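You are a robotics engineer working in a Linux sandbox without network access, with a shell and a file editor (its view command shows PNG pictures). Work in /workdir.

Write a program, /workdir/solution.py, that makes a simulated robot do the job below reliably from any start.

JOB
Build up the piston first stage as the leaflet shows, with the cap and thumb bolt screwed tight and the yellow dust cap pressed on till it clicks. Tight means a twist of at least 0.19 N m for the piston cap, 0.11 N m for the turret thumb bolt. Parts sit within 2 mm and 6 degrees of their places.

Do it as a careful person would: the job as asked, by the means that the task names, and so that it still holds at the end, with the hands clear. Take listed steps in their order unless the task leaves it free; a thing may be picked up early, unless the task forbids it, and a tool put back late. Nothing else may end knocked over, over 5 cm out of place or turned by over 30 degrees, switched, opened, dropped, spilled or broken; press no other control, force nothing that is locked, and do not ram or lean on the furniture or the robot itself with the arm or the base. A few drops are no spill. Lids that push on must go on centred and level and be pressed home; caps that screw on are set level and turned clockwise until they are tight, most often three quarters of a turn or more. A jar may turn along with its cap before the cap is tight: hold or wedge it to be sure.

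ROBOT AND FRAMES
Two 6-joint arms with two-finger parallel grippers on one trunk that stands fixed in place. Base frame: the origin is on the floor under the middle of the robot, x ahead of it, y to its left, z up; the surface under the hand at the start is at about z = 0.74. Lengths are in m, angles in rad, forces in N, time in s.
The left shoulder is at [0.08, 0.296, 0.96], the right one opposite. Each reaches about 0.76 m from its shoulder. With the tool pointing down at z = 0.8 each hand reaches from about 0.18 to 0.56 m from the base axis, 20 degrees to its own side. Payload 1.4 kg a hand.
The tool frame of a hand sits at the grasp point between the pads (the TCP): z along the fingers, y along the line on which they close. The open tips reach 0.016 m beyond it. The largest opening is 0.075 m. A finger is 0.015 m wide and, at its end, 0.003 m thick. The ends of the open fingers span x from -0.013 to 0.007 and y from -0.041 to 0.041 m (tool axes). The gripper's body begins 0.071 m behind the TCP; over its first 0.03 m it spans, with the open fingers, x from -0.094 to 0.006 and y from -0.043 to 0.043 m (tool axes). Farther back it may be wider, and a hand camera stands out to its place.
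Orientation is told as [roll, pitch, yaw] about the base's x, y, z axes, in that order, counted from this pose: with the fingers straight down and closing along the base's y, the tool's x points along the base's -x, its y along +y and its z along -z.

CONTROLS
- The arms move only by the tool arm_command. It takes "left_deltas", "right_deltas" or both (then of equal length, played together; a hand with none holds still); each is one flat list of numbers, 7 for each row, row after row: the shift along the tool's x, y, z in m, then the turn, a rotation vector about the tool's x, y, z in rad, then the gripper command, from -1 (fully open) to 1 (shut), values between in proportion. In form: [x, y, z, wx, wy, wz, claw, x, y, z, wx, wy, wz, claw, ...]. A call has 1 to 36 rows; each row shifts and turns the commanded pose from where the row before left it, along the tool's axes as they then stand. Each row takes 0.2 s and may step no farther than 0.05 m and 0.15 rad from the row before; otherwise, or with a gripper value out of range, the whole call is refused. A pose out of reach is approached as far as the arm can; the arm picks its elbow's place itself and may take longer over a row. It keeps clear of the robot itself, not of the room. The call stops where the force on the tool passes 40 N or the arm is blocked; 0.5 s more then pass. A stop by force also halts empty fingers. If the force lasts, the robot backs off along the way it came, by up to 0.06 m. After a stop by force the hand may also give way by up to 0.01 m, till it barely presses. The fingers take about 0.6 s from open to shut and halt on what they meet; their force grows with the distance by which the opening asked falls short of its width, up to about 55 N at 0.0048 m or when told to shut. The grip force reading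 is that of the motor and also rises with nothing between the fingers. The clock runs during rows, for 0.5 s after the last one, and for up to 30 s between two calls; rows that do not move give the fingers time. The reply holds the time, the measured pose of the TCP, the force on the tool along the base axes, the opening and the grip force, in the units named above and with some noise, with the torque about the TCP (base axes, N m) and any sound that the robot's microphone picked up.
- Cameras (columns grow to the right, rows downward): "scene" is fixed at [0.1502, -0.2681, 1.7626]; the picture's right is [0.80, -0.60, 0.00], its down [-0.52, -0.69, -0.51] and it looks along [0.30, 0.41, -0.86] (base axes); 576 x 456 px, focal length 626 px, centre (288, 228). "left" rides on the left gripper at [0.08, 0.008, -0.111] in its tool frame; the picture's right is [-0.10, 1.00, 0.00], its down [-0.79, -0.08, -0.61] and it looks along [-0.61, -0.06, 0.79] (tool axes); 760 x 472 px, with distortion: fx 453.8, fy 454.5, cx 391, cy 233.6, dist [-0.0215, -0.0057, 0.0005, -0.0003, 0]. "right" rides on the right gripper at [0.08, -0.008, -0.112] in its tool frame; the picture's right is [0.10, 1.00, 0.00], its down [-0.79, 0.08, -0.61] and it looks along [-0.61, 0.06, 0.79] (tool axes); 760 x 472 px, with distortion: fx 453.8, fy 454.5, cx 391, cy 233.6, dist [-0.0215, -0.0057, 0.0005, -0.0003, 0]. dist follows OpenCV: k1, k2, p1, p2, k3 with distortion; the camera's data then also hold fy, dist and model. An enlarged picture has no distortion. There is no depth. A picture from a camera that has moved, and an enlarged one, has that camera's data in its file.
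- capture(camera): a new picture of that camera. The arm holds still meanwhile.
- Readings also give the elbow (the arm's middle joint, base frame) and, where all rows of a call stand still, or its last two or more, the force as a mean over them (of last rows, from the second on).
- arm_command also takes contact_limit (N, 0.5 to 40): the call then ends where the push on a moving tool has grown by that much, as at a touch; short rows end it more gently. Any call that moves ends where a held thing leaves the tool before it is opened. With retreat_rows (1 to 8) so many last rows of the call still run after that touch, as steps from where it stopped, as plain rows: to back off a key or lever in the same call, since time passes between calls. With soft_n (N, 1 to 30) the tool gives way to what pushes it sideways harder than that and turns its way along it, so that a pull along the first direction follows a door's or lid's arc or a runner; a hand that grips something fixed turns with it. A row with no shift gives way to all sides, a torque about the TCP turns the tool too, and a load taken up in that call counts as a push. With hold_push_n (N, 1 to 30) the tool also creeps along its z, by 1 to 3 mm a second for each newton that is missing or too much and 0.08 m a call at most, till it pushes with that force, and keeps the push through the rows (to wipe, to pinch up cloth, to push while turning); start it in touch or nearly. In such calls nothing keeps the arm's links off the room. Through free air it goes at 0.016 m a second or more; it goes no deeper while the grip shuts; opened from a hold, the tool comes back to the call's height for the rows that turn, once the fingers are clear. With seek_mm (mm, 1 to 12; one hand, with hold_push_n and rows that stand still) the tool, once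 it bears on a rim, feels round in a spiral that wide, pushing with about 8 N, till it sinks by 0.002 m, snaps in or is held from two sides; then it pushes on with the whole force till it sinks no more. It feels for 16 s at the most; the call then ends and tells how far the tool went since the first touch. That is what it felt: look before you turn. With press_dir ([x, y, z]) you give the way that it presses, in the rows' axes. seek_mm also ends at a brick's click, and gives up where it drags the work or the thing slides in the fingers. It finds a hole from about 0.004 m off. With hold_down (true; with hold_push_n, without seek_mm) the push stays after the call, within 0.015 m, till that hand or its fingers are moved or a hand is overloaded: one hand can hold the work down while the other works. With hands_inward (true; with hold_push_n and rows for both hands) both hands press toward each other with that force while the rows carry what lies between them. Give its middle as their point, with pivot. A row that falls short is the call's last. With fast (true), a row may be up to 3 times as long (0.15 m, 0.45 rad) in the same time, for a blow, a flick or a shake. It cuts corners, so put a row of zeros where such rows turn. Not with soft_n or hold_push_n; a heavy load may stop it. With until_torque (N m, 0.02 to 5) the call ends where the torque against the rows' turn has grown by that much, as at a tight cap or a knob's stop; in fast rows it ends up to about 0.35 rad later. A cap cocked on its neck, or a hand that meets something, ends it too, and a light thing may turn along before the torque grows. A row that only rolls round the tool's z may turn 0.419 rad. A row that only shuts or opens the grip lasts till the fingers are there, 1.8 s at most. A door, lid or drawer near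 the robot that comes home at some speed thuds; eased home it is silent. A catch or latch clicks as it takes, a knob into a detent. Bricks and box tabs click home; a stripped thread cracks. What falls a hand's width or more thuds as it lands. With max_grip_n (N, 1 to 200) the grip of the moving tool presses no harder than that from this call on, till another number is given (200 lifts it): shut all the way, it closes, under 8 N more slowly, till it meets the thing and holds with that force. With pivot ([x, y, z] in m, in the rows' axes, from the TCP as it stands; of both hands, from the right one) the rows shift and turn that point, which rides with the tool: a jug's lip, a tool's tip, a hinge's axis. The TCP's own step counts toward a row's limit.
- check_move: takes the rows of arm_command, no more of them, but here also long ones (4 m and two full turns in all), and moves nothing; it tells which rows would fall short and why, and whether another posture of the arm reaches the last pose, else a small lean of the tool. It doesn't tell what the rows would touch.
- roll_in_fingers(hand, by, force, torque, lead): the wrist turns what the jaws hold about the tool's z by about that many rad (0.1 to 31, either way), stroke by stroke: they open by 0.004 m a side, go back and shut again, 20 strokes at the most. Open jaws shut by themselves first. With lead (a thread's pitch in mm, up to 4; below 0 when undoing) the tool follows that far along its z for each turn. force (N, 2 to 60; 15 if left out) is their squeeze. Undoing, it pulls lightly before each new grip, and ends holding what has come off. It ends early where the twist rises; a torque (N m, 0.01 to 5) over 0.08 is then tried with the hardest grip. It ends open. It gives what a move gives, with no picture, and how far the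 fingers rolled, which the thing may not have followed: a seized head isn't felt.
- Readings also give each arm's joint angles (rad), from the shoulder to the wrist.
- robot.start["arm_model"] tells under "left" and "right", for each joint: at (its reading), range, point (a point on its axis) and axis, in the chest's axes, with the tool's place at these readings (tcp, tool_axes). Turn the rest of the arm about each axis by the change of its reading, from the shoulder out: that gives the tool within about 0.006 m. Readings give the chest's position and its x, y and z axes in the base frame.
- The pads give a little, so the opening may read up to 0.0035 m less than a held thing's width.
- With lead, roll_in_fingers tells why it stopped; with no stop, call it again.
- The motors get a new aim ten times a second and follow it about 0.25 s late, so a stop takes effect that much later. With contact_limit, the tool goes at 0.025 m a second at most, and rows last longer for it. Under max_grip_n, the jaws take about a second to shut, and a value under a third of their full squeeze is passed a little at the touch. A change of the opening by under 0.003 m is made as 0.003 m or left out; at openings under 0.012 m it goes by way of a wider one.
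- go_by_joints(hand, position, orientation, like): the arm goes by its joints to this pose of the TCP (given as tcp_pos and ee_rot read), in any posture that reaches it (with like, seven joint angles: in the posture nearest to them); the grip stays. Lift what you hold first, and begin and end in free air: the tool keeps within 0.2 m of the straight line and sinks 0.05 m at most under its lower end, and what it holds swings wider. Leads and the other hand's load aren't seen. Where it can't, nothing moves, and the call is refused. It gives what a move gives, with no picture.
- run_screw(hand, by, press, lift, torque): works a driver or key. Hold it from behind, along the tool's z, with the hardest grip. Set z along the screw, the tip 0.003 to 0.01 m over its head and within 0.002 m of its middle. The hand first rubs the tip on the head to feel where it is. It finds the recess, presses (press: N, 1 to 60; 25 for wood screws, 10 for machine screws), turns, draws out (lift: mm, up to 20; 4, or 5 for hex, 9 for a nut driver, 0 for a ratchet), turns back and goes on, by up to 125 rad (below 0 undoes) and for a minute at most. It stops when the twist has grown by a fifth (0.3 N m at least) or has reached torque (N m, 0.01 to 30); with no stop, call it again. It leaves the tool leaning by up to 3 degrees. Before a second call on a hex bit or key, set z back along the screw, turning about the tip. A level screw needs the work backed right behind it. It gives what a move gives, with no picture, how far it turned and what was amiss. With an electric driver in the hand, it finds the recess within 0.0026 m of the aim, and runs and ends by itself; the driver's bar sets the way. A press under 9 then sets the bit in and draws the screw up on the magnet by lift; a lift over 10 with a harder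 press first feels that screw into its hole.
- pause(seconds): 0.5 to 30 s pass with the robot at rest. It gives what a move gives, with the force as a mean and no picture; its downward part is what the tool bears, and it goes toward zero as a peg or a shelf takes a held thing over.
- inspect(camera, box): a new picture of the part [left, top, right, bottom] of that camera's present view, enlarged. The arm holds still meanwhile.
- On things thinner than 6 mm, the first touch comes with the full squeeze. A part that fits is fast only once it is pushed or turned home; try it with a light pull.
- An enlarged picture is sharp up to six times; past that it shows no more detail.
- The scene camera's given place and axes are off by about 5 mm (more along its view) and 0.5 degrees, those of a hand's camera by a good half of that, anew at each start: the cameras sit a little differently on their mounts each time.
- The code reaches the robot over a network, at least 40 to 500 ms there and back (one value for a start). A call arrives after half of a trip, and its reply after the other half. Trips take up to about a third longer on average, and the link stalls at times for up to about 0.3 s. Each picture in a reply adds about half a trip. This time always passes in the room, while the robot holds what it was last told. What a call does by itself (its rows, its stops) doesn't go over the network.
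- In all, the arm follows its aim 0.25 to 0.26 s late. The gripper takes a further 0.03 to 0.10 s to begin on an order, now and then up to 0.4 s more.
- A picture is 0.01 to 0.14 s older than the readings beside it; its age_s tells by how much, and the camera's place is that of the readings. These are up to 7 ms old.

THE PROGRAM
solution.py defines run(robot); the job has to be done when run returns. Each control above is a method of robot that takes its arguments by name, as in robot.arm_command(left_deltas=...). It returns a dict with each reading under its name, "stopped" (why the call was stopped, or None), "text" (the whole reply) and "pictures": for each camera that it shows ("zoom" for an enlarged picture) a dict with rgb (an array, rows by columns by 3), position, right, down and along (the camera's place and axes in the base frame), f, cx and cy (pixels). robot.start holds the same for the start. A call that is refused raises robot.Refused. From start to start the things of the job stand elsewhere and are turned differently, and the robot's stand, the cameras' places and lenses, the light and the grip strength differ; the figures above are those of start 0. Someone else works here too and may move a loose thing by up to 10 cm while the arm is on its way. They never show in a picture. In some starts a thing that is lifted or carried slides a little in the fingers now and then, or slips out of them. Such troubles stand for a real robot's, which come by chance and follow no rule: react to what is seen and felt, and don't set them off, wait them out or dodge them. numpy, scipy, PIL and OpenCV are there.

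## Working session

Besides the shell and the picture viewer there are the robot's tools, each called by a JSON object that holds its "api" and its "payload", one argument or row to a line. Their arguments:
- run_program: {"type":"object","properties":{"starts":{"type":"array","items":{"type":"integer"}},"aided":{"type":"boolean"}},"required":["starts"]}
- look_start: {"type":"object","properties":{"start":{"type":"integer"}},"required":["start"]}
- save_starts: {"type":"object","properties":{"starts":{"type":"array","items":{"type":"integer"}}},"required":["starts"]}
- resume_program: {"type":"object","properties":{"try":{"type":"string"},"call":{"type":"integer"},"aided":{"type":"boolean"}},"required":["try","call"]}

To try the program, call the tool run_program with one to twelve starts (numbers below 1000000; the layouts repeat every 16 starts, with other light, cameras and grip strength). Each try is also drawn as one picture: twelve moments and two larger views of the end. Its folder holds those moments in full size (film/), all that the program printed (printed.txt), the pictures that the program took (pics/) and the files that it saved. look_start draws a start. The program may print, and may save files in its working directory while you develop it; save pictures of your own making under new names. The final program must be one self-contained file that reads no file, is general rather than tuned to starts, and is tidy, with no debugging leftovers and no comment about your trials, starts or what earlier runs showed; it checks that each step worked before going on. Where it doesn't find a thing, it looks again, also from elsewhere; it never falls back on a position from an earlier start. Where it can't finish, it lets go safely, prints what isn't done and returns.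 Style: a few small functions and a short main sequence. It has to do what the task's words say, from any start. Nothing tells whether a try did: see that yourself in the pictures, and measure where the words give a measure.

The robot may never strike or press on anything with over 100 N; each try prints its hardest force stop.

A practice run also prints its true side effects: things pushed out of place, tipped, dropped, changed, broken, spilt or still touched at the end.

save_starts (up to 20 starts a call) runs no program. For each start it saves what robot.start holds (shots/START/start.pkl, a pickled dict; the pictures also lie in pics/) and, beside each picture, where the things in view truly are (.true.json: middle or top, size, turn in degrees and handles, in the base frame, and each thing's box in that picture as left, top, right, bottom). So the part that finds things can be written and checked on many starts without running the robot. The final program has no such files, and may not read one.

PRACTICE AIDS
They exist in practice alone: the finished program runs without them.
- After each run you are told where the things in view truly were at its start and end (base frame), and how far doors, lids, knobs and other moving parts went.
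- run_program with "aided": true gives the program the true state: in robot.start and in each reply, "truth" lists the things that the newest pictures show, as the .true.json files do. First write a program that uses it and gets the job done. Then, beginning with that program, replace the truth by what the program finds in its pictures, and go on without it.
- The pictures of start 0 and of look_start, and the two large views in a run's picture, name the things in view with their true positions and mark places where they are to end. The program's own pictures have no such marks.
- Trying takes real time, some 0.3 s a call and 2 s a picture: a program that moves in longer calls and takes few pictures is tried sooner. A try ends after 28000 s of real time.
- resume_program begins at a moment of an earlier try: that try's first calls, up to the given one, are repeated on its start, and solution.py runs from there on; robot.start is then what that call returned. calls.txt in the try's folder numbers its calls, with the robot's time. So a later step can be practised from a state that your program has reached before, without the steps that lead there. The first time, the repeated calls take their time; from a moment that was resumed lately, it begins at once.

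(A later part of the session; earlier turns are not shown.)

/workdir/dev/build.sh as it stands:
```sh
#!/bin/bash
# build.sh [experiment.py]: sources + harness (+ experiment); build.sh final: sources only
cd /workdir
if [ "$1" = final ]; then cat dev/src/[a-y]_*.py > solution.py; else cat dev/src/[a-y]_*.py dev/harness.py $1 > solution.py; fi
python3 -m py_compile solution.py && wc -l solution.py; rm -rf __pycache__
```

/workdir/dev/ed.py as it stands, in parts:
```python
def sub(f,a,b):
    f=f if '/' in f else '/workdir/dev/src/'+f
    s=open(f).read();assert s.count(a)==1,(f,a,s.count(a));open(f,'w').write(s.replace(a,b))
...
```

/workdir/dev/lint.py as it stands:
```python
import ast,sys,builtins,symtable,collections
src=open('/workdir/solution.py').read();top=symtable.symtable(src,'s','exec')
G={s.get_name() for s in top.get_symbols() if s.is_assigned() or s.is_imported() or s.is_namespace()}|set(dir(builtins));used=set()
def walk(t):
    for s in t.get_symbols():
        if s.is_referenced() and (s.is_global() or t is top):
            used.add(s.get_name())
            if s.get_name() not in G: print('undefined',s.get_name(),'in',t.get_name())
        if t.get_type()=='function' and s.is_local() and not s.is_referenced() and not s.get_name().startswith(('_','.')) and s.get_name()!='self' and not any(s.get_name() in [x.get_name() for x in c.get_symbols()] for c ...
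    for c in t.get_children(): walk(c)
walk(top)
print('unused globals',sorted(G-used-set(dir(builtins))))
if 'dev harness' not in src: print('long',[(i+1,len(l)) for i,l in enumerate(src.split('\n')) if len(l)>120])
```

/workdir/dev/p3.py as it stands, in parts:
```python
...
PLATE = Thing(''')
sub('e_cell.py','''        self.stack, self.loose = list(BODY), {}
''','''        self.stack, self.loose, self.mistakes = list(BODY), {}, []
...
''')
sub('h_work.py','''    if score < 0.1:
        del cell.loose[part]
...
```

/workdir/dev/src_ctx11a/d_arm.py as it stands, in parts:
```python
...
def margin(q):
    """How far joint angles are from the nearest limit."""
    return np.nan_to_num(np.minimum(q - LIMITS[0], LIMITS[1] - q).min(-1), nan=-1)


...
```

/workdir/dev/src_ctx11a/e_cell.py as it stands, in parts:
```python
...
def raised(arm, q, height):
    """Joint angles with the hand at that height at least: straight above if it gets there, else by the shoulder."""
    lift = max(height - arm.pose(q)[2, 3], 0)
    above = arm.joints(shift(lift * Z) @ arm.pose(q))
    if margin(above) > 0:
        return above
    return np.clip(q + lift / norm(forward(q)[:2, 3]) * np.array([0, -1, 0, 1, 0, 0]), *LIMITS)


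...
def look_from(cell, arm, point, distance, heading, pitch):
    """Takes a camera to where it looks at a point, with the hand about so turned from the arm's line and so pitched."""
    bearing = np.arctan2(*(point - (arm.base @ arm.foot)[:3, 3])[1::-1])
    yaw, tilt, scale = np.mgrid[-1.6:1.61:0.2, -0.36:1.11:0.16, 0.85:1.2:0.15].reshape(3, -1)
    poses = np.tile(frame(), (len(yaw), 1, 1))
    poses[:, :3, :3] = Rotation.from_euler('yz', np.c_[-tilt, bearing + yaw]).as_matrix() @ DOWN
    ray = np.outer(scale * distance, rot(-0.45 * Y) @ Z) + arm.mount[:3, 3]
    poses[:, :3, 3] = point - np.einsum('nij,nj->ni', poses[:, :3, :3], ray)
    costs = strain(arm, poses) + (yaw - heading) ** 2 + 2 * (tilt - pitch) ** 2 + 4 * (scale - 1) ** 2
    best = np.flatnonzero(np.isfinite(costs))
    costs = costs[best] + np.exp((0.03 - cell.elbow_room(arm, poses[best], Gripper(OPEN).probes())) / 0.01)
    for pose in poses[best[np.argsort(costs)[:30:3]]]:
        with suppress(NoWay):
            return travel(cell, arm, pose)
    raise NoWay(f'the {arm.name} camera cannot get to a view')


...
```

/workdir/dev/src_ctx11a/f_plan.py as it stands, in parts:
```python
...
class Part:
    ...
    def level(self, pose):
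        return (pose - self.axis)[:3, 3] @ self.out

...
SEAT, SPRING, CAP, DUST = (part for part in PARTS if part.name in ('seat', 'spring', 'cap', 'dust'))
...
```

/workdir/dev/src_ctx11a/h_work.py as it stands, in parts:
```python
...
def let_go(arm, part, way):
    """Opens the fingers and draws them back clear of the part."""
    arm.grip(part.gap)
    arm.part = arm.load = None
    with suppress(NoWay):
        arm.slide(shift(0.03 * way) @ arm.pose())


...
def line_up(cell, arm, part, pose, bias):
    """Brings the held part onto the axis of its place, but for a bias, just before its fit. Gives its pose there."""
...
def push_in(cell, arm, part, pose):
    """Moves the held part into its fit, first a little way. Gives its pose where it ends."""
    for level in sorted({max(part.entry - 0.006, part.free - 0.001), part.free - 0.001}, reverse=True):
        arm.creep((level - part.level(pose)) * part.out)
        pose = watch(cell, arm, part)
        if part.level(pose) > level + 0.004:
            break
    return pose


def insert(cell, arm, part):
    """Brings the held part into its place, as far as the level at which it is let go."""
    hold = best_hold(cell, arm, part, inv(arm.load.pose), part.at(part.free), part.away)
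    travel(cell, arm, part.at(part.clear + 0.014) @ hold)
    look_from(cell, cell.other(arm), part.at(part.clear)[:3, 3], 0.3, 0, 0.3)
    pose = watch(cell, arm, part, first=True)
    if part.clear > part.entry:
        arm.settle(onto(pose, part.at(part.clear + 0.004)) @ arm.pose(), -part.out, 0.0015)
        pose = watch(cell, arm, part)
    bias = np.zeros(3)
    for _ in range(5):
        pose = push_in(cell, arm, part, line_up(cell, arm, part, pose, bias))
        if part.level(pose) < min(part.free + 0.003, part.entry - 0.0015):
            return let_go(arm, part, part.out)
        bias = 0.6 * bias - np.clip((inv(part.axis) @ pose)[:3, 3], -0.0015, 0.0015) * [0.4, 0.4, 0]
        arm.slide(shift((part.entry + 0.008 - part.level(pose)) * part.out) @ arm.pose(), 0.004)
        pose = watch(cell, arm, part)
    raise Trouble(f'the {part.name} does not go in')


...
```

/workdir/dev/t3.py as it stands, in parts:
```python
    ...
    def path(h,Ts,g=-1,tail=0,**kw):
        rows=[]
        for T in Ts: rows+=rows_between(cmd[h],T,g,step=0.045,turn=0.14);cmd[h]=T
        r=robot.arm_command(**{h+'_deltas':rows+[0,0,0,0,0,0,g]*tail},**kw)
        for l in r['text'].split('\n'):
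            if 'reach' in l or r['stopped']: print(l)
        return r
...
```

```bash
cd /workdir && python3 - <<'E'
import sys; sys.path.insert(0,'dev')
from ed import *
sub('h_work.py',"if part.level(pose) > level + 0.004:","if part.level(pose) > level + 0.0025:")
sub('h_work.py',"""    for _ in range(5):
        pose = push_in(cell, arm, part, line_up(cell, arm, part, pose, bias))
        if part.level(pose) < min(part.free + 0.003, part.entry - 0.0015):
            return let_go(arm, part, part.out)
        bias = 0.6 * bias - np.clip((inv(part.axis) @ pose)[:3, 3], -0.0015, 0.0015) * [0.4, 0.4, 0]
""","""    for attempt in range(5):
        pose = push_in(cell, arm, part, line_up(cell, arm, part, pose, bias))
        off = (inv(part.axis) @ pose)[:3, 3] * [1, 1, 0]
        deep_enough = min(part.free + 0.003 * (1 + attempt * part.out[2]), part.entry - 0.0015)
        if part.level(pose) < deep_enough and norm(off) < 0.005:
            return let_go(arm, part, part.out)
        bias = 0.6 * bias - 0.4 * np.clip(off, -0.0015, 0.0015)
""")
sub('e_cell.py',"0.85:1.2:0.15","0.85:1.5:0.15")
sub('e_cell.py',"if margin(above) > 0:","if margin(above) > 0.04:")
E
cat dev/src/d_arm.py dev/src/g_find.py; cat dev/mock.py | head -60
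```

```text
# ---------------------------------------------------------------- arms

DOWN = np.diag([-1.0, 1, -1])
OPEN = 0.075
UPPER_ARM, FOREARM, WRIST, REACH = 0.264, np.array([0.245, 0, 0.06]), 0.074, np.array([0.044, 0, 0.1663])
LIMITS = np.array([[-2.0, -1.4, 0.7, -1.52, -1.45, -1.98], [2.0, 2.0, 2.95, 1.52, 1.45, 1.98]])
FRICTION = np.array([[-4, -20, -13, -12, -11, -9], [4, 13, 14, 9, 11, 9]]) * 0.001
STIFFNESS = np.array([80, 80, 80, 10, 10, 10])
MIDDLE = np.array([0, 0.5, 1.4, 1.0, 0, 0])
BONES = np.array([np.interp(np.r_[0:2:0.2, 2:4.1:1 / 3], range(5), joint) for joint in np.eye(5)]).T
GIRTHS = BONES @ [0.1, 0.1, 0.085, 0.08, 0.08]
MODEL_SLACK = np.array([0.05] * 6 + [0.015] * 6 + [0.012, 0.012, 0.005])


def forward(q):
    """The tool's pose, seen from the shoulder's foot, for swing, shoulder, elbow, wrist pitch, wrist yaw and roll."""
    upper, fore, wrist = (rot(angle * Y) for angle in np.cumsum(q[1:4] - [0, np.pi / 2, np.pi / 2]))
    axes = wrist @ rot(q[4] * X) @ rot(q[5] * Z) @ DOWN
    origin = 0.02 * X + UPPER_ARM * upper[:, 2] + fore @ FOREARM - WRIST * wrist[:, 2] + axes @ REACH
    return frame(rot(q[0] * Z)) @ frame(axes, origin)


def backward(poses):
    """The joint angles for a pose or for many; not-a-number beyond the arm's length."""
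    x, y, z = np.moveaxis(poses[..., :3, 3] - poses[..., :3, :3] @ REACH, -1, 0)
    heading, axes = np.arctan2(y, x), np.moveaxis(poses[..., :3, :3] @ DOWN, (-2, -1), (0, 1))
    across = np.cos(heading) * axes[1] - np.sin(heading) * axes[0]
    pitch = np.arctan2(np.cos(heading) * axes[0, 2] + np.sin(heading) * axes[1, 2], axes[2, 2])
    out, up, length = np.hypot(x, y) - 0.02 + WRIST * np.sin(pitch), z + WRIST * np.cos(pitch), norm(FOREARM)
    cosine = (out ** 2 + up ** 2 - UPPER_ARM ** 2 - length ** 2) / (2 * UPPER_ARM * length)
    bend = np.arccos(np.where(np.abs(cosine) < 1, cosine, np.nan))
    shoulder = np.arctan2(out, up) - np.arctan2(length * np.sin(bend), UPPER_ARM + length * cosine)
    elbow = bend + np.arctan2(FOREARM[2], FOREARM[0])
    return np.stack([heading, shoulder, elbow, pitch + np.pi - shoulder - elbow,
                     np.arcsin(np.clip(-across[2], -1, 1)), np.arctan2(across[0], across[1])], -1)


def margin(q):
    """How far joint angles are from the nearest limit."""
    return np.nan_to_num(np.minimum(q - LIMITS[0], LIMITS[1] - q).min(-1), nan=-1)


def rows_between(a, b, length, angle):
    """In how many steps of that length and angle the tool gets from one pose to another."""
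    return max(norm(b[:3, 3] - a[:3, 3]) / length, norm(rotvec(inv(a) @ b)) / angle)


class Camera:
    def __init__(self, robot, name):
        self.robot, self.name, self.lens = robot, name, robot.start['pictures'][name]
        self.mount, self.gains = camera_pose(self.lens), np.ones(3)

    def camera(self):
        return self.mount

    def balance(self, view, share):
        """Takes that share of the colour cast out of later pictures, by the board's colour in a view."""
        spots = np.mgrid[-0.12:0.11:0.01, -0.2:0.2:0.01, 0:1].reshape(3, -1).T
        columns, rows = view.pixels(spots[view.sees(spots, BODY)]).astype(int).T
        colour = np.median(view.rgb[rows, columns], axis=0)
        self.gains *= (BOARD_COLOUR * colour[1] / colour) ** share

    def picture(self, point, span):
        """An enlarged picture that shows about span metres round a point."""
        size = np.array(self.lens['rgb'].shape[1::-1])
        x, y, depth = apply(inv(self.camera()), point)
        zoom = np.clip(size[1] * depth / (self.lens['f'] * span), 1.02, 6)
        half = size / zoom / 2
        middle = [self.lens['cx'], self.lens['cy']] + self.lens['f'] * np.array([x, y]) / max(depth, 0.01)
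        middle = np.clip(middle, half + 1, size - half - 1)
        box = np.r_[middle - half, middle + half].tolist()
        picture = self.robot.inspect(camera=self.name, box=box)['pictures']['zoom']
        return {**picture, 'rgb': cv2.transform(picture['rgb'], np.diag(self.gains))}


class Arm(Camera):
    """An arm and its camera. Joint angles are the motors' readings; pose() corrects them by what was seen."""

    def __init__(self, robot, name, side):
        super().__init__(robot, name)
        self.side, self.foot = side, shift([0.06, 0.3 * side, 0.96])
        self.base, self.errors, self.sightings = frame(), np.zeros(15), []
        self.read(robot.start)
        self.mount = inv(self.pose()) @ self.mount
        self.aim, self.sag, self.asked, self.part, self.load = self.q, np.zeros(6), OPEN, None, None

    def read(self, reply):
        axes = Rotation.from_euler('xyz', reply[self.name + '_ee_rot']).as_matrix() @ DOWN
        self.q = backward(inv(self.foot) @ frame(axes, reply[self.name + '_tcp_pos']))
        self.gap, self.twist = reply[self.name + '_grip_width'], reply[self.name + '_wrist_torque'][2]

    def pose(self, q=None, errors=None):
        q, errors = self.q if q is None else q, self.errors if errors is None else errors
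        return self.base @ self.foot @ shift(errors[12:]) @ forward(q + errors[:6] + errors[6:12] * (q - MIDDLE))

    def joints(self, pose):
        true = backward(inv(self.base @ self.foot @ shift(self.errors[12:])) @ pose)
        return MIDDLE + (true - self.errors[:6] - MIDDLE) / (1 + self.errors[6:12])

    def camera(self):
        return self.pose() @ self.mount

    def hand(self):
        return Thing(Gripper(self.gap), self.pose())

    def skeleton(self, poses):
        """For each pose of the hand, points along the arm from the shoulder to the finger tips."""
        q = self.joints(poses)
        turns = np.exp(-1j * np.cumsum(q[:, 1:4] - [0, np.pi / 2, np.pi / 2], 1))
        flat = np.cumsum(np.insert(turns * [UPPER_ARM * 1j, FOREARM @ [1, 0, 1j], -WRIST * 1j], 0, 0.02, axis=1), 1)
        joints = np.stack([flat.real * np.cos(q[:, :1]), flat.real * np.sin(q[:, :1]), flat.imag], -1)
        return BONES @ np.concatenate([apply(self.base @ self.foot, joints), poses[:, None, :3, 3]], 1)

    def learn(self, camera, point):
        """Refits the arm's errors, given where its camera truly was while it looked at a point."""
        tool = camera @ inv(self.mount)
        self.sightings = [old for old in self.sightings if np.abs(old[0] - self.q).max() > 0.15]
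        self.sightings.append((self.q, tool, point))

        def misses(errors):
            wrong = [(self.pose(q, errors) @ inv(tool), point) for q, tool, point in self.sightings]
            rows = [np.r_[(apply(w, point) - point) / MM, rotvec(w) / 0.006] for w, point in wrong]
            return np.concatenate([*rows, 2 * rows[-1], errors / MODEL_SLACK])

        self.errors = least_squares(misses, self.errors, x_scale=MODEL_SLACK, max_nfev=5).x

    def order(self, control, **arguments):
        try:
            reply = control(**arguments)
        except self.robot.Refused as refusal:
            raise NoWay(f'the {self.name} arm refused: {refusal}') from refusal
        self.read(reply)
        return reply

    def jump(self, q):
        """Goes by the joints to these angles, which also settles where the motors aim."""
        pose = self.foot @ forward(q)
        angles = Rotation.from_matrix(pose[:3, :3] @ DOWN).as_euler('xyz')
        self.order(self.robot.go_by_joints, hand=self.name, position=pose[:3, 3].tolist(), orientation=angles.tolist())
        self.aim = q

    def play(self, aims, **options):
        """Sends the motors through these aims, a row each at the least. Returns the last reply."""
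        rows, commands = [], [forward(self.aim)]
        for start, end in zip([self.aim, *aims], aims):
            poses = [forward(q) for q in np.linspace(start, end, 5)]
            count = 1 + int(4 * max(rows_between(a, b, 0.045, 0.14) for a, b in zip(poses, poses[1:])))
            for aim in np.linspace(start, end, count + 1)[1:]:
                step = inv(commands[-1]) @ forward(aim)
                rows.append(np.round([*step[:3, 3], *rotvec(step), 1 - 2 * self.asked / OPEN], 4))
                commands.append(commands[-1] @ frame(rot(rows[-1][3:6]), rows[-1][:3]))
        for first in range(0, len(rows), 36):
            deltas = {self.name + '_deltas': np.ravel(rows[first:first + 36]).tolist()}
            reply = self.order(self.robot.arm_command, **deltas, **options)
            if reply['stopped'] or 'out of reach' in reply['text']:
                self.aim = self.q
                with suppress(NoWay):
                    self.jump(self.q)
                raise Stopped(reply['stopped'] or f'the {self.name} arm fell short')
            self.aim = backward(commands[min(first + 36, len(rows))])
        return reply

    def lag(self, q, rising):
        """By how much each joint trails its aim at these angles, while it rises or falls and bears the load."""
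        lag = np.where(rising, FRICTION[1], FRICTION[0]) + self.sag
        if self.part:
            centre = apply(self.load.pose, self.part.bulk)
            heights = np.array([apply(forward(q + step), centre)[2] for step in 0.001 * np.eye(7, 6)])
            lag += self.part.weight * (heights[:6] - heights[6]) / 0.001 / STIFFNESS
        return lag

    def follow(self, path, **options):
        """Follows joint angles, with aims that lead them by the lag."""
        aims, last, lag = [], self.q, self.aim - self.q
        for q in path:
            moves = np.abs(q - last) > 0.002
            lag, last = np.where(moves, self.lag(q, q > last), lag), np.where(moves, q, last)
            aims.append(last + lag)
        return self.play(aims, **options)

    def line(self, goal, step):
        """The joint angles along a straight line to a pose."""
        start = self.pose()
        count = 1 + int(rows_between(start, goal, step, 0.08))
        motion, angle = goal[:3, 3] - start[:3, 3], rotvec(inv(start) @ goal)
        path = self.joints(np.array([shift(share * motion) @ start @ turn(share * angle)
                                     for share in np.linspace(0, 1, count + 1)[1:]]))
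        if margin(path).min() < -0.03:
            raise NoWay(f'the {self.name} arm cannot reach there')
        return path

    def slide(self, goal, step=0.01):
        self.follow(self.line(goal, step))

    def settle(self, goal, way, within):
        """Comes up to a pose along a way, with every joint moving, and again if it rests farther beside the line."""
        q = self.line(goal, 1)[-1]
        back = self.joints(shift(-0.009 * way) @ goal) - q
        rising = back < -0.001
        back = np.where(rising, -1, 1) * np.hypot(back, [0.005, 0.008, 0.008, 0.008, 0.01, 0.01])
        for gain, slack in ((0.4, 1), (0.3, 1), (0.25, 1.3), (0.2, 1.6), (0.2, 2), (0.2, 3)):
            start, end = q + back + self.lag(q, q + back > self.q), q + self.lag(q, rising)
            self.play([start, start] + [end + share * back for share in (0.7, 0.38, 0.13, 0)])
            miss = self.pose()[:3, 3] - goal[:3, 3]
            if norm(miss) > 0.011 and not self.sag.any():
                break
            self.sag = np.clip(self.sag + gain * (q - self.q), -0.02, 0.02) * (norm(miss) < 0.011)
            if norm(miss - 0.8 * (miss @ way) * way) < slack * within:
                break
        if norm(miss) > 0.011:
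            raise Trouble(f'the {self.name} hand is held up')

    def creep(self, motion, push=0.005):
        """Goes on the way it came, with aims at most that far beyond the goal. Gives by how much it falls short."""
        way, goal, lag, beyond = unit(motion), shift(motion) @ self.pose(), self.aim - self.q, 0
        self.play(self.line(goal, 0.003) + lag)
        while (short := (goal - self.pose())[:3, 3] @ way) > 0.001 and beyond < push:
            beyond = min(beyond + max(short, 0.002), push)
            self.play([self.joints(shift(beyond * way) @ goal) + lag])
        return short

    def grip(self, gap, force=None):
        self.asked = np.clip(gap, 0, OPEN)
        return self.play([self.aim], **({'max_grip_n': force} if force else {}))


# ---------------------------------------------------------------- finding the loose parts

STATIONS = [(0, 0.24, -0.7, 0.15), (-0.06, 0.24, -1.3, 0.15), (-0.13, 0.17, 0.6, -0.25), (-0.06, 0.24, -0.7, 0.15),
            (0, 0.24, 0.6, 0.15), (-0.13, 0.24, 0.6, 0.15), (-0.06, 0.03, -1.3, 0.15), (-0.19, 0.03, -0.7, -0.25)]
SURE, LIKELY = 0.36, 0.2
ODD_TILTS = np.arange(11, 175, 12) * DEG


def guesses(cell, part, view, point):
    """The poses in which the part may rest with its bulk on the line of sight to a point."""
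    ray, poses = point - view.pose[:3, 3], {}
    for tilt in {*part.tilts, *(ODD_TILTS if part in cell.elusive else [])}:
        step = min(0.01 / part.solid.height, 0.35) / max(np.sin(tilt), 0.01)
        for heading in np.arange(0, np.pi if part.two_ended and tilt > 1 else 2 * np.pi, step):
            for height in (-0.005, 0.015, 0.035):
                pose = resting(part, tilt, heading, point + ray * (height - point[2]) / ray[2], part.bulk)
                bulk = apply(pose, part.bulk)
                pose = shift(point + ray * (bulk - point)[2] / ray[2] - bulk) @ pose
                poses[tilt, heading, round(bulk[2] / 0.006)] = pose
    return list(poses.values())


def doubt(view, part, thing):
    """What speaks against a thing being the part: edges round it, or another colour or surface."""
    core, band, gap = view.regions(thing)
    if not (band.any() and part.has_colour(view.rgb[core])):
        return 1
    surface = view.surface(core, band, gap)
    return view.clutter(band) + np.abs(surface - np.clip(surface, *part.looks)).sum()


def in_view(view, thing, others):
    return view.sees(thing.rims(), [other for other in others if other not in FIXTURES]).mean()


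def refine(view, part, pose, others, share):
    """Fits the pose of a loose part to a view that should show that share of it. Gives a score and the pose."""
    tilt, thing = 0.003 if abs(pose[2, 2]) > 0.995 else 0.02, Thing(part.solid, pose)
    slack = freedom([0.004, 0.004, 0.002], [tilt, tilt, 0.2])
    for width in (7, 3):
        (motion,), (score,) = fit(width, Sight(view, [thing], others, slack))
        move([thing], motion)
    sunk = -min(other.distance(thing.rims()).min() for other in (BOARD, LEAFLET, *others))
    score -= doubt(view, part, thing) + max(share - in_view(view, thing, others), 0) + 30 * max(sunk - 0.005, 0)
    return score + 0.12 * (part is SPRING), thing.pose


def recognise(view, part, poses, others, reach, share=0.8):
    """The best fit of the part to a view, from these poses or up to that far beside them. The first is always tried."""
    sights = (Sight(view, [Thing(part.solid, pose)], others, freedom([reach, reach, 0.004])) for pose in poses)
    motions, scores = zip(*(search(sight, steps=10) for sight in sights))
    chosen = []
    for k in np.argsort(scores)[::-1]:
        if len(chosen) < 5 and sum(poses[k][:3, 2] @ poses[j][:3, 2] > 0.7 for j in chosen) < 3:
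            chosen.append(k)
    fits = {k: refine(view, part, motions[k] @ poses[k], others, share) for k in {0, *chosen}}
    score, pose = fits[max(fits, key=lambda k: fits[k][0] + 2 * scores[k])]
    ways = [unit((pose - view.pose)[:3, 3] * [1, 1, 0]), pose[:3, 2]][:1 if abs(pose[2, 2]) > 0.7 else 2]
    nudged = [refine(view, part, shift(step * way) @ pose, others, share)
              for way in ways for step in (-0.0035, 0.0035) if score > 0.05]
    return max([(score, pose), *nudged], key=lambda found: found[0])


def disc(radius):
    return cv2.getStructuringElement(cv2.MORPH_ELLIPSE, (2 * radius + 1,) * 2)


class Overview:
    """A wide view, laid flat on the board in cells of 2 mm, and the cells in which something stands."""

    PLACES = np.moveaxis(np.mgrid[-260:150:2, -420:480:2, 0:1][..., 0], 0, -1) * MM

    def __init__(self, view, platform):
        self.view, self.where = view, view.pixels(self.PLACES).astype(np.float32)
        self.rgb = self.flat(cv2.GaussianBlur(view.rgb, (0, 0), 0.9))
        _, saturation, value = cv2.split(cv2.cvtColor(self.rgb, cv2.COLOR_RGB2HSV))
        self.vivid, self.dark = saturation > VIVID, value < 0.45 * np.percentile(view.rgb, 85)
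        above_palm, rays = np.ones(view.size[::-1], np.uint8), view.pose[:3, 3] - self.PLACES
        above_palm[int(0.86 * view.size[1]):] = 0
        fingers = [apply(hand.pose, hand.solid.finger(side)) for hand in view.hands for side in (1, -1)]
        self.shown = (cv2.erode(self.flat(above_palm), disc(2)) > 0) & ~self.covered(fingers, 3)
        self.shown &= (norm(rays, axis=-1) < 0.5) & (platform.distance(self.PLACES + rays * 0.1 / rays[..., 2:]) > 0)
        edges = 0
        for axis, run in enumerate(((1, 35), (35, 1))):
            slope = norm(np.gradient(16 * np.sqrt(self.rgb + 8.0), axis=axis), axis=2) * self.shown
            lines = cv2.morphologyEx(cv2.dilate(slope, disc(1)), cv2.MORPH_OPEN, np.ones(run, np.uint8))
            edges = np.hypot(edges, np.maximum(slope - 1.5 * lines, 0))
        self.edges = edges > 5

    def flat(self, picture):
        return cv2.remap(picture, self.where, None, cv2.INTER_LINEAR)

    def covered(self, hulls, spare):
        """The cells behind the hulls of these sets of points, and so many round them."""
        mask = np.max([self.view.silhouette(points) for points in hulls], axis=0)
        return cv2.dilate(self.flat(mask), disc(spare)) > 0

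    def blobs(self, things):
        """For each cell, how deep (m) it lies within something that is none of these things."""
        known = self.covered([thing.rims() for thing in things if thing is not PLATE], 3)
        known |= self.covered([thing.rims() for thing in FIXTURES], 2) & ~self.vivid
        rim = ~self.covered([PLATE.rims()[1::2] * [0.85, 0.9, 1]], 0)
        known |= self.covered([PLATE.rims()], 3) & (self.dark | rim & ~self.vivid)
        mask = cv2.morphologyEx(np.uint8((self.edges | self.vivid) & self.shown & ~known), cv2.MORPH_CLOSE, disc(3))
        return cv2.distanceTransform(np.uint8(binary_fill_holes(mask)), cv2.DIST_L2, 3) * 0.002


def identify(cell, view, point, parts):
    """Which of these parts the thing at a point is most like: how well it matches, its pose and the part."""
    fits = []
    for part in parts:
        score, pose = recognise(view, part, guesses(cell, part, view, point), cell.things(), 0.02)
        mistakes = sum(wrong is part and norm(place - pose[:3, 3]) < 0.03 for wrong, place in cell.mistakes)
        fits.append((score - 0.12 * mistakes, pose, part))
    return max(fits, key=lambda found: found[0])


def look_over(cell, arm, middle, hunches):
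    """Looks closer at each unknown thing in the hand's view. hunches holds the best fit yet of each missing part."""
    overview, tried = Overview(cell.look(arm, middle, 1), cell.trunk[0]), 0
    while hunches:
        depths = overview.blobs([*cell.stack, *cell.loose.values()]) * (tried == 0)
        depth, point = depths.max(), Overview.PLACES[np.unravel_index(depths.argmax(), depths.shape)]
        if depth < 0.0065:
            break
        distances = norm(Overview.PLACES - point, axis=-1)
        tried = tried + (distances < depth + 0.012)
        parts = [part for part in hunches if part.has_colour(overview.rgb[distances < 0.014])
                 and 0.6 * min(part.solid.radius, part.solid.height) < depth < 2 * part.solid.radius + 0.008]
        if parts:
            score, pose, part = identify(cell, cell.look(arm, point, 0.06 + 2.5 * depth), point, parts)
            hunches[part] = max(hunches[part], (score, pose), key=lambda found: found[0])
            if score > SURE:
                cell.loose[part] = Thing(part.solid, hunches.pop(part)[1])


def survey(cell, parts):
    """Looks over the board and the table round it, from one station after another, till these parts are found."""
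    hunches = dict.fromkeys(parts, (0, None))
    for (x, y, heading, pitch), arm in product(STATIONS, cell.arms):
        if hunches:
            with suppress(Trouble):
                middle = np.array([x, y * arm.side, 0])
                if y < 0.1 or cell.other(arm).pose()[1, 3] * arm.side > -0.1:
                    park(cell, cell.other(arm))
                look_from(cell, arm, middle, 0.33, heading * arm.side, pitch)
                look_over(cell, arm, middle, hunches)
    cell.loose.update({part: Thing(part.solid, pose) for part, (score, pose) in hunches.items() if score > LIKELY})


# kinematic mock: checks code paths and plans for all layouts, without pictures
import sys;sys.path.insert(0,'/workdir/dev')
from lib import *
import lib
exec(open('/workdir/dev/fake.py').read())
class Mock:
    class Refused(Exception): pass
    def __init__(s,cell): s.cell=cell;s.t=0;s.cmd={a.name:a.foot@forward(a.q) for a in cell.arms};s.gap={a.name:OPEN for a in cell.arms};s.width=0;s.turned=0;s.need=99
    def reply(s,stopped=None):
        r=dict(stopped=stopped,text='snap')
        for a in s.cell.arms:
            p=a.foot@forward(backward(inv(a.foot)@s.cmd[a.name]));r[a.name+'_tcp_pos']=p[:3,3];r[a.name+'_ee_rot']=Rotation.from_matrix(p[:3,:3]@DOWN).as_euler('xyz');r[a.name+'_grip_width']=s.gap[a.name];r[a.name+'_wrist_torque']=[0,0,.5*(s.turned>s.need and s.gap[a.name]==s.width)]
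        return r
    def arm_command(s,until_torque=None,max_grip_n=None,**k):
        (n,d),=k.items();n=n[:-7];d=np.reshape(d,(-1,7));s.t+=.2*len(d)+.8
        assert norm(d[:,:3],axis=1).max()<=.05 and norm(d[:,3:6],axis=1).max()<=.15
        for r in d: s.cmd[n]=s.cmd[n]@frame(rot(r[3:6]),r[:3])
        g=(1-d[-1,6])/2*OPEN;s.gap[n]=g if g>0 else s.width
        if g==0 and not any(a.load for a in s.cell.arms): s.turned+=norm(d[:,3:6],axis=1).sum()
        return s.reply()
    def go_by_joints(s,hand,position,orientation):
        s.cmd[hand]=frame(Rotation.from_euler('xyz',orientation).as_matrix()@DOWN,position);return s.reply()
lib.FRICTION*=0;lib.STIFFNESS=lib.STIFFNESS*1e6
lib.recheck=lambda *a:None;lib.sight=lambda *a:None
lib.watch=lambda cell,arm,part,first=False:arm.pose()@arm.load.pose
lib.seen_at_place=lambda cell,arm,part:part.home+(max(cell.arms[0].robot.need-cell.arms[0].robot.turned,0)/6283 if part.thread else 0)
lib.side_view=lambda *a:type('V',(),dict(regions=lambda s,t:(),surface=lambda s:[1]))()
_bs=lib.turn_home
def th(arm,part,start,stroke,level):
    arm.robot.width=2*part.solid.radius;OUT.append('[%s lean %.0f stroke %.0f]'%(arm.name[0],np.degrees(np.arccos(-start[2,2])),np.degrees(stroke)));return _bs(arm,part,start,stroke,level)
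lib.turn_home=th
def nosurvey(cell,parts): raise RuntimeError('survey '+parts[0].name)
lib.survey=nosurvey
_plan=lib.plan
def plan2(cell,part,*a):
    tr=_plan(cell,part,*a);R=cell.arms[0].robot;R.width=part.widths[tr.grasp];R.turned=0;R.need=part.thread[0]*6.283 if part.thread else 99;g=part.grasps[tr.grasp]
    OUT.append('%s:%s%.0f/%.1f%s'%(part.name[:3],tr.arm.name[0],np.arctan2(-g[0,2],-g[2,2])/DEG,tr.cost,'' if tr.target is None else '>'));return tr
lib.plan=plan2;lib.print=lambda *a:OUT.append(str(a)[16:46])
def go(s):
    global OUT;OUT=[];pass
    cell,B=fake_cell(s);R=Mock(cell)
    for a in cell.arms: a.robot=R
    try:
        sh=lambda p:np.zeros((2,len(p.grasps)))
        lib.persist(6,lib.secure,cell,CAP,sh(CAP))
        for p in PARTS:
            try:
                if not lib.persist(14,lib.advance,cell,p,sh(p)): OUT.append('FAILED');break
            except RuntimeError as e: OUT.append(str(e));cell.stack.append(Thing(p.solid,p.at(p.home)))
        for a in cell.arms: lib.persist(3,lib.withdraw,cell,a)
    except Exception as e:
        import traceback;OUT.append(traceback.format_exc()[-70:])
    return '%d %.0fs '%(s,R.t)+' '.join(OUT)
if __name__=='__main__':
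    from multiprocessing import Pool
    for l in Pool(2).imap(go,[int(a) for a in sys.argv[1:]] or range(16)): print(l)
```

```bash
cd /workdir && python3 - <<'E'
import sys; sys.path.insert(0,'dev')
from ed import *
sub('h_work.py',"        deep_enough = min(part.free + 0.003 * (1 + attempt * part.out[2]), part.entry - 0.0015)\n",
"        deep_enough = min(part.free + 0.003, part.entry - 0.0015) + 0.003 * attempt * (part is CAP)\n")
E
cat dev/src/c_vision.py; time python3 dev/mock.py 1 9 14 11 12 13 15
```

```text
# ---------------------------------------------------------------- pictures

def camera_pose(picture):
    axes = Rotation.from_matrix(np.c_[picture['right'], picture['down'], picture['along']]).as_matrix()
    return frame(axes, picture['position'])


class View:
    """An enlarged picture, the pose of its camera and the hands that may hide something in it."""

    def __init__(self, picture, pose, hands):
        self.rgb, self.pose, self.hands = picture['rgb'], pose, hands
        self.focal, self.centre = picture['f'], np.array([picture['cx'], picture['cy']]) - 0.5
        self.size = np.array(self.rgb.shape[1::-1])
        smooth = cv2.GaussianBlur(16 * np.sqrt(self.rgb.astype(np.float32) + 8), (0, 0), 1.1)
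        self.slopes = [cv2.Sobel(smooth, cv2.CV_32F, k, 1 - k, scale=1 / 8) for k in (1, 0)]
        self.maps = {}

    def pixels(self, points):
        local = apply(inv(self.pose), points)
        return self.centre + self.focal * local[..., :2] / np.maximum(local[..., 2:], 0.01)

    def scale(self, point):
        """Pixels per metre at a point."""
        return self.focal / max(apply(inv(self.pose), point)[2], 0.05)

    def sees(self, points, things):
        pixels = self.pixels(points)
        seen = ((pixels > 3) & (pixels < self.size - 4)).all(-1)
        rays = unit(self.pose[:3, 3] - points)
        steps = np.linspace(0.7, 15, 56) ** 2 * MM
        steps = steps[steps < norm(self.pose[:3, 3] - points.mean(0)) - 0.04, None]
        line, spread = points.mean(0) + rays.mean(0) * steps, norm(points - points.mean(0), axis=1).max() + MM
        for thing in [*things, *self.hands]:
            near = norm(line - thing.pose[:3, 3], axis=1).min() < thing.solid.size + spread
            if near and thing.distance(line).min() < spread:
                seen[seen] = thing.distance(points[seen, None] + rays[seen, None] * steps).min(1) > -0.1 * MM
        return seen

    def outline(self, things, others=(), grain=False, spacing=6):
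        """The visible outline of things: place, direction and weight of its points."""
        rows = []
        for thing in things:
            local = thing.solid.outline(apply(inv(thing.pose), self.pose[:3, 3]),
                                        spacing / self.scale(thing.pose[:3, 3]))
            local = local[(local[:, 6] != 0) if grain else (local[:, 6] > 0)]
            rows.append(np.c_[apply(thing.pose, local[:, :3]), local[:, 3:6] @ thing.pose[:3, :3].T, abs(local[:, 6])])
        rows = np.vstack(rows)
        rows = rows[self.sees(rows[:, :3], [*things, *others])]
        if len(rows) < 6:
            return np.array([[*things[0].pose[:3, 3], *Z, 0]])
        pixels = self.pixels(rows[:, :3])
        crowd = np.exp(-2.5 * ((pixels[:, None] - pixels) ** 2).sum(2) / spacing ** 2) @ rows[:, 6]
        rows[:, 6] /= np.maximum(crowd / 1.5, 1)
        return rows

    def silhouette(self, points):
        """The mask of the pixels that the hull of these points covers."""
        corners = cv2.convexHull(np.clip(self.pixels(points), -9999, 9999).astype(np.int32))
        return cv2.fillConvexPoly(np.zeros(self.size[::-1], np.uint8), corners, 1)

    def regions(self, thing):
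        """The pixels well within a thing's silhouette, those of a band round it, and how many make 2 mm there."""
        gap, inside = 0.002 * self.scale(thing.pose[:3, 3]), self.silhouette(thing.rims())
        depth = cv2.distanceTransform(inside, cv2.DIST_L2, 3) - cv2.distanceTransform(1 - inside, cv2.DIST_L2, 3)
        return depth > 0.7 * gap, np.abs(depth + 1.2 * gap + 2) < 0.8 * gap, gap

    def clutter(self, band):
        """How much of a band of pixels shows edges."""
        power = np.maximum(np.sqrt(sum((slope[band] ** 2).sum(1) for slope in self.slopes)) - 2, 0)
        return (power / (power + 3)).mean()

    def surface(self, core, band, gap):
        """How bright the core is against the band, and how grainy it is."""
        grey = self.rgb.mean(2, dtype=np.float32) + 1
        fine, coarse = (cv2.GaussianBlur(grey, (0, 0), share * gap) for share in (0.15, 0.6))
        return np.array([np.median(grey[core]) / np.percentile(grey[band], 70),
                         10 * np.median(np.abs(fine - coarse)[core]) / grey[core].mean()])

    def normals(self, points, directions):
        pixels = self.pixels(points)
        return pixels, unit(self.pixels(points + 1e-4 * directions) - pixels)[:, ::-1] * [1, -1]

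    def nearest_edges(self, pixels, normals, width):
        """For each pixel, how far along its normal the likeliest edge lies, and how likely that is."""
        steps = np.arange(-int(3 * width) - 2, int(3 * width) + 3)
        where = (pixels[:, None] + steps[:, None] * normals[:, None]).astype(np.float32)
        gx, gy = (cv2.remap(slope, where, None, cv2.INTER_LINEAR) for slope in self.slopes)
        nx, ny = normals.T[:, :, None, None]
        across, along = norm(gx * nx + gy * ny, axis=2), norm(gx * ny - gy * nx, axis=2)
        a, b, c = across[:, :-2], across[:, 1:-1], across[:, 2:]
        power = np.maximum(b - 2 * along[:, 1:-1] - 0.6, 0) * (b >= a) * (b > c)
        offset = steps[1:-1] + 0.5 * (a - c) / np.minimum(a - 2 * b + c, -1e-6) * (power > 0)
        likely = power / (power + 2) * np.exp(-0.5 * (offset / width) ** 2)
        best = np.arange(len(pixels)), likely.argmax(1)
        return offset[best], likely[best]

    def edge_maps(self, cell):
        """Edge strength in eight directions, over cells of that many pixels."""
        if cell not in self.maps:
            gx, gy = self.slopes
            xx, xy, yy = (gx * gx).sum(2), (gx * gy).sum(2), (gy * gy).sum(2)
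            power = np.maximum(np.sqrt(np.hypot(xx - yy, 2 * xy)) - 0.8, 0)
            angle = np.arctan2(2 * xy, xx - yy)
            maps = []
            for k in range(8):
                edges = power / (power + 2) * np.maximum(np.cos(angle - k * np.pi / 4), 0) ** 3
                edges = cv2.dilate(edges.astype(np.float32), np.ones((cell | 1, cell | 1), np.uint8))
                edges = cv2.resize(edges, None, fx=1 / cell, fy=1 / cell, interpolation=cv2.INTER_AREA)
                maps.append(np.pad(edges - 0.5 * cv2.blur(edges, (9, 9)), 1))
            self.maps[cell] = np.array(maps)
        return self.maps[cell]


def move(things, motion):
    for thing in things:
        thing.pose = motion @ thing.pose


@dataclass
class Sight:
    """Things to be found in a view, and others that may hide them.

    Each row of freedom is a shift and a turn by which they may be off. Sights that are taken together move by
    the same mix of their rows.
    """
    view: View
    things: list
    others: list
    freedom: np.ndarray

    def outline(self, motion=frame(), **options):
        return self.view.outline([Thing(thing.solid, motion @ thing.pose) for thing in self.things], self.others,
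                                 **options)

    def scale(self):
        return self.view.scale(self.things[0].pose[:3, 3])


def freedom(shifts, turns=0.0, axes=np.eye(3)):
    """Rows for shifts along three axes and for turns about them."""
    return np.kron(np.eye(2), axes[:3, :3].T) * np.r_[np.ones(3) * shifts, np.ones(3) * turns][:, None]


def search(*sights, steps=20):
    """The shift of the first sight's things with which the most outline lies on edges, and its score."""
    spans = norm(sights[0].freedom[:, :3], axis=1)
    step = np.clip(spans.max() * sights[0].scale() / steps, 2, 12) / sights[0].scale()
    mixes = [np.arange(-int(span / step), int(span / step) + 1) * step / max(span, step) for span in spans]
    mixes = np.stack(np.meshgrid(*mixes), -1).reshape(-1, len(spans))
    scores = -0.002 * norm(mixes, axis=1)
    for sight in sights:
        rows, view, cell = sight.outline(grain=True), sight.view, int(np.clip(round(step * sight.scale()), 2, 12))
        rows = rows[::1 + len(rows) // 160]
        maps, (_, normals) = view.edge_maps(cell), view.normals(rows[:, :3], rows[:, 3:6])
        layer = np.round(np.arctan2(normals[:, 1], normals[:, 0]) * 8 / np.pi).astype(int) % 8
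        points, shifts = apply(inv(view.pose), rows[:, :3]), mixes @ sight.freedom[:, :3] @ view.pose[:3, :3]
        x, y, depth = np.float32(shifts.T)[:, :, None] + np.float32(points.T)[:, None]
        row, column = (np.clip(side / depth * float(view.focal / cell) + float(centre), 0, size - 1).astype(int)
                       for side, centre, size in zip((y, x), (view.centre[::-1] + 0.5) / cell + 1, maps.shape[1:]))
        scores += maps[layer, row, column] @ rows[:, 6] / max(rows[:, 6].sum(), 15)
    return shift(mixes[scores.argmax()] @ sights[0].freedom[:, :3]), scores.max() / len(sights)


def fit(width, *sights, least=15):
    """For each sight, the motion that lays its outline on edges up to about width pixels away.

    Also gives the share of each outline, or of that least number of its points, that then lies on an edge.
    """
    centre, mix = sights[0].things[0].pose[:3, 3], np.zeros(len(sights[0].freedom))
    motions = [frame()] * len(sights)
    for k, width in enumerate(np.r_[np.geomspace(width, 1.2, 8), 1.2]):
        if k in (0, 4):
            outlines = [(sight.outline(motion), inv(motion)) for sight, motion in zip(sights, motions)]
        normal, target, scores = np.eye(len(mix)), -mix, []
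        for sight, motion, (rows, back) in zip(sights, motions, outlines):
            view, points = sight.view, apply(motion @ back, rows[:, :3])
            pixels, normals = view.normals(points, rows[:, 3:6] @ (motion @ back)[:3, :3].T)
            offset, likely = view.nearest_edges(pixels, normals, width)
            slope = np.stack([((view.pixels(points + 1e-5 * axis) - pixels) * normals).sum(1) * 1e5
                              for axis in (X, Y, Z)], 1)
            slope = np.c_[slope, np.cross(points - apply(motion, centre), slope)] @ sight.freedom.T
            weight = likely * rows[:, 6] / (2 * width) ** 2
            normal, target = normal + slope.T @ (weight[:, None] * slope), target + slope.T @ (weight * offset)
            scores.append(likely @ rows[:, 6] / max(rows[:, 6].sum(), least))
        mix = mix + np.linalg.solve(normal, target)
        motions = [shift(state[:3]) @ turn(state[3:], centre) for state in (mix @ s.freedom for s in sights)]
    return motions, scores


def register(view, things, others, reach, tilt):
    """Corrects the view's camera pose by things whose places are known."""
    view.pose = inv(search(Sight(view, things, others, freedom([reach, reach, 0], 0, view.pose)))[0]) @ view.pose
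    sight = Sight(view, things, others, freedom(reach, tilt))
    for width in (np.clip(reach * sight.scale() / 5, 5, 20), 4):
        (motion,), (score,) = fit(width, sight, least=100)
        view.pose = inv(motion) @ view.pose
    return score


1 721s cap:l112/1.9> sea:r-15/0.3 shi:r-7/0.4 spr:r-0/0.1 pis:r15/0.1 cap:r45/0.4 [r lean 8 stroke 165] was:r-0/0.3 tur:r-7/0.2 bol:r-15/0.1 [r lean 8 stroke 165] dus:l-52/3.6> dus:l90/1.4
9 695s sea:l-23/0.4 shi:l-23/0.5 spr:l-30/0.3 pis:l-30/0.2 cap:l60/0.6 [l lean 38 stroke 105] was:l-30/0.5 tur:r-45/0.6 bol:l-38/0.4 [l lean 45 stroke 105] dus:r-52/2.1
14 675s sea:r-0/0.2 shi:r-0/0.3 spr:r-7/0.1 pis:r-7/0.1 cap:r60/0.7 [r lean 8 stroke 165] was:r-0/0.3 tur:r-7/0.2 bol:l-30/0.3 [r lean 8 stroke 165] dus:r52/11.4> dus:l90/1.4
11 719s cap:l90/1.7> sea:l-38/0.5 shi:l-38/0.6 spr:l-38/0.6 pis:l-38/0.3 cap:l-60/0.5 [r lean 38 stroke 90] was:r-30/0.6 tur:r-38/0.5 bol:r-38/0.4 [r lean 45 stroke 90] dus:r30/0.5
12 695s sea:r-0/0.2 shi:r-0/0.3 spr:r-0/0.1 pis:l-23/0.1 cap:l-82/0.6 [r lean 8 stroke 165] was:r-0/0.3 tur:r-7/0.5 bol:r-15/0.1 [r lean 8 stroke 165] dus:l-52/3.6> dus:l90/1.4
13 734s cap:l-90/1.7> sea:l-15/0.3 shi:l-15/0.4 spr:l-15/0.1 pis:l-15/0.1 cap:l-60/0.5 [l lean 15 stroke 135] was:l-15/0.4 tur:r30/0.4 bol:l-23/0.2 [l lean 23 stroke 105] dus:r-52/2.6> dus:r75/0.6
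15 678s sea:r-23/0.4 shi:l-30/0.5 spr:r-23/0.2 pis:l-30/0.2 cap:l52/0.6 [r lean 30 stroke 120] was:r-23/0.4 tur:r-23/0.4 bol:r-30/0.3 [r lean 45 stroke 120] dus:r30/0.6
real	0m40.677s
user	1m17.823s
sys	0m0.449s
```

```bash
cd /workdir && cp -r dev/src dev/src_ctx12a && dev/build.sh final && python3 dev/lint.py; awk 'length>120' solution.py | wc -l; grep -n -i "trial\b\|start 0\|debug\|open(" solution.py; cat dev/t74.py
```

```text
1596 solution.py
unused eye in outline
unused eye in outline
unused step in outline
unused side in finger
unused x in finger
unused smooth in __init__
unused motion in outline
unused q in lag
unused centre in lag
unused motion in line
unused angle in line
unused end in settle
unused column in __init__
unused but in things
unused pose in table
unused away in table
unused share in recognise
unused motions in recognise
unused start in arc
unused grasps in pinch_pose
unused crowding in pinch_pose
unused globals ['run']
long []
0
1301:        trial = Thing(part.solid, hand.pose @ turn(angle * Y, 0.012 * Z) @ arm.load.pose)
1303:        move([trial], search(*(Sight(view, [trial], cell.stack, slides) for view in (own, side)), steps=7)[0])
1304:        other = fit_held(own, side, trial, cell.stack, hand.pose, 6)
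# last view of the stack in each start of a run
from lg import *
ims=[]
for d in sorted(glob.glob(f'/workdir/runs/{sys.argv[1]}_*')):
    f=sorted(glob.glob(d+'/pics/*_zoom.png'),key=lambda f:int(f.split('/')[-1].split('_')[0]))[-1]
    im=cv2.imread(f)[::-1,::-1,::-1].copy() if 0 else cv2.imread(f)[...,::-1].copy()
    ims.append(label(np.ascontiguousarray(im[::-1,::-1]),d.split('start')[1]))
sheet(ims,4,size=(456,283))
```

```bash
cd /workdir && sed -i 's/\btrial\b/swung/g' dev/src/h_work.py && dev/build.sh final && sed -n 1296,1308p solution.py && md5sum solution.py
```

```text
1596 solution.py
        move([hand, own, held], inv(fit(8, Sight(own, cell.stack, [held], freedom(0.002, 0.005)))[0][0]))
    best = fit_held(own, side, held, cell.stack, hand.pose, 4)
    for angle in (0, 0.12, -0.12, 0.25, -0.25):
        if best[0] > 0.42 and (angle or not first):
            break
        swung = Thing(part.solid, hand.pose @ turn(angle * Y, 0.012 * Z) @ arm.load.pose)
        slides = freedom([0.007, 0.0015, 0.007], 0, hand.pose)
        move([swung], search(*(Sight(view, [swung], cell.stack, slides) for view in (own, side)), steps=7)[0])
        other = fit_held(own, side, swung, cell.stack, hand.pose, 6)
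        best = other if other[0] > best[0] + 0.02 + 0.2 * abs(angle) else best
    score, pose, motion = best
    if part is SEAT and score < 0.35 and part.level(held.pose) < part.entry - 0.002:
        return held.pose
f479a12767caeca1e4a0581f49226a9f  solution.py
```

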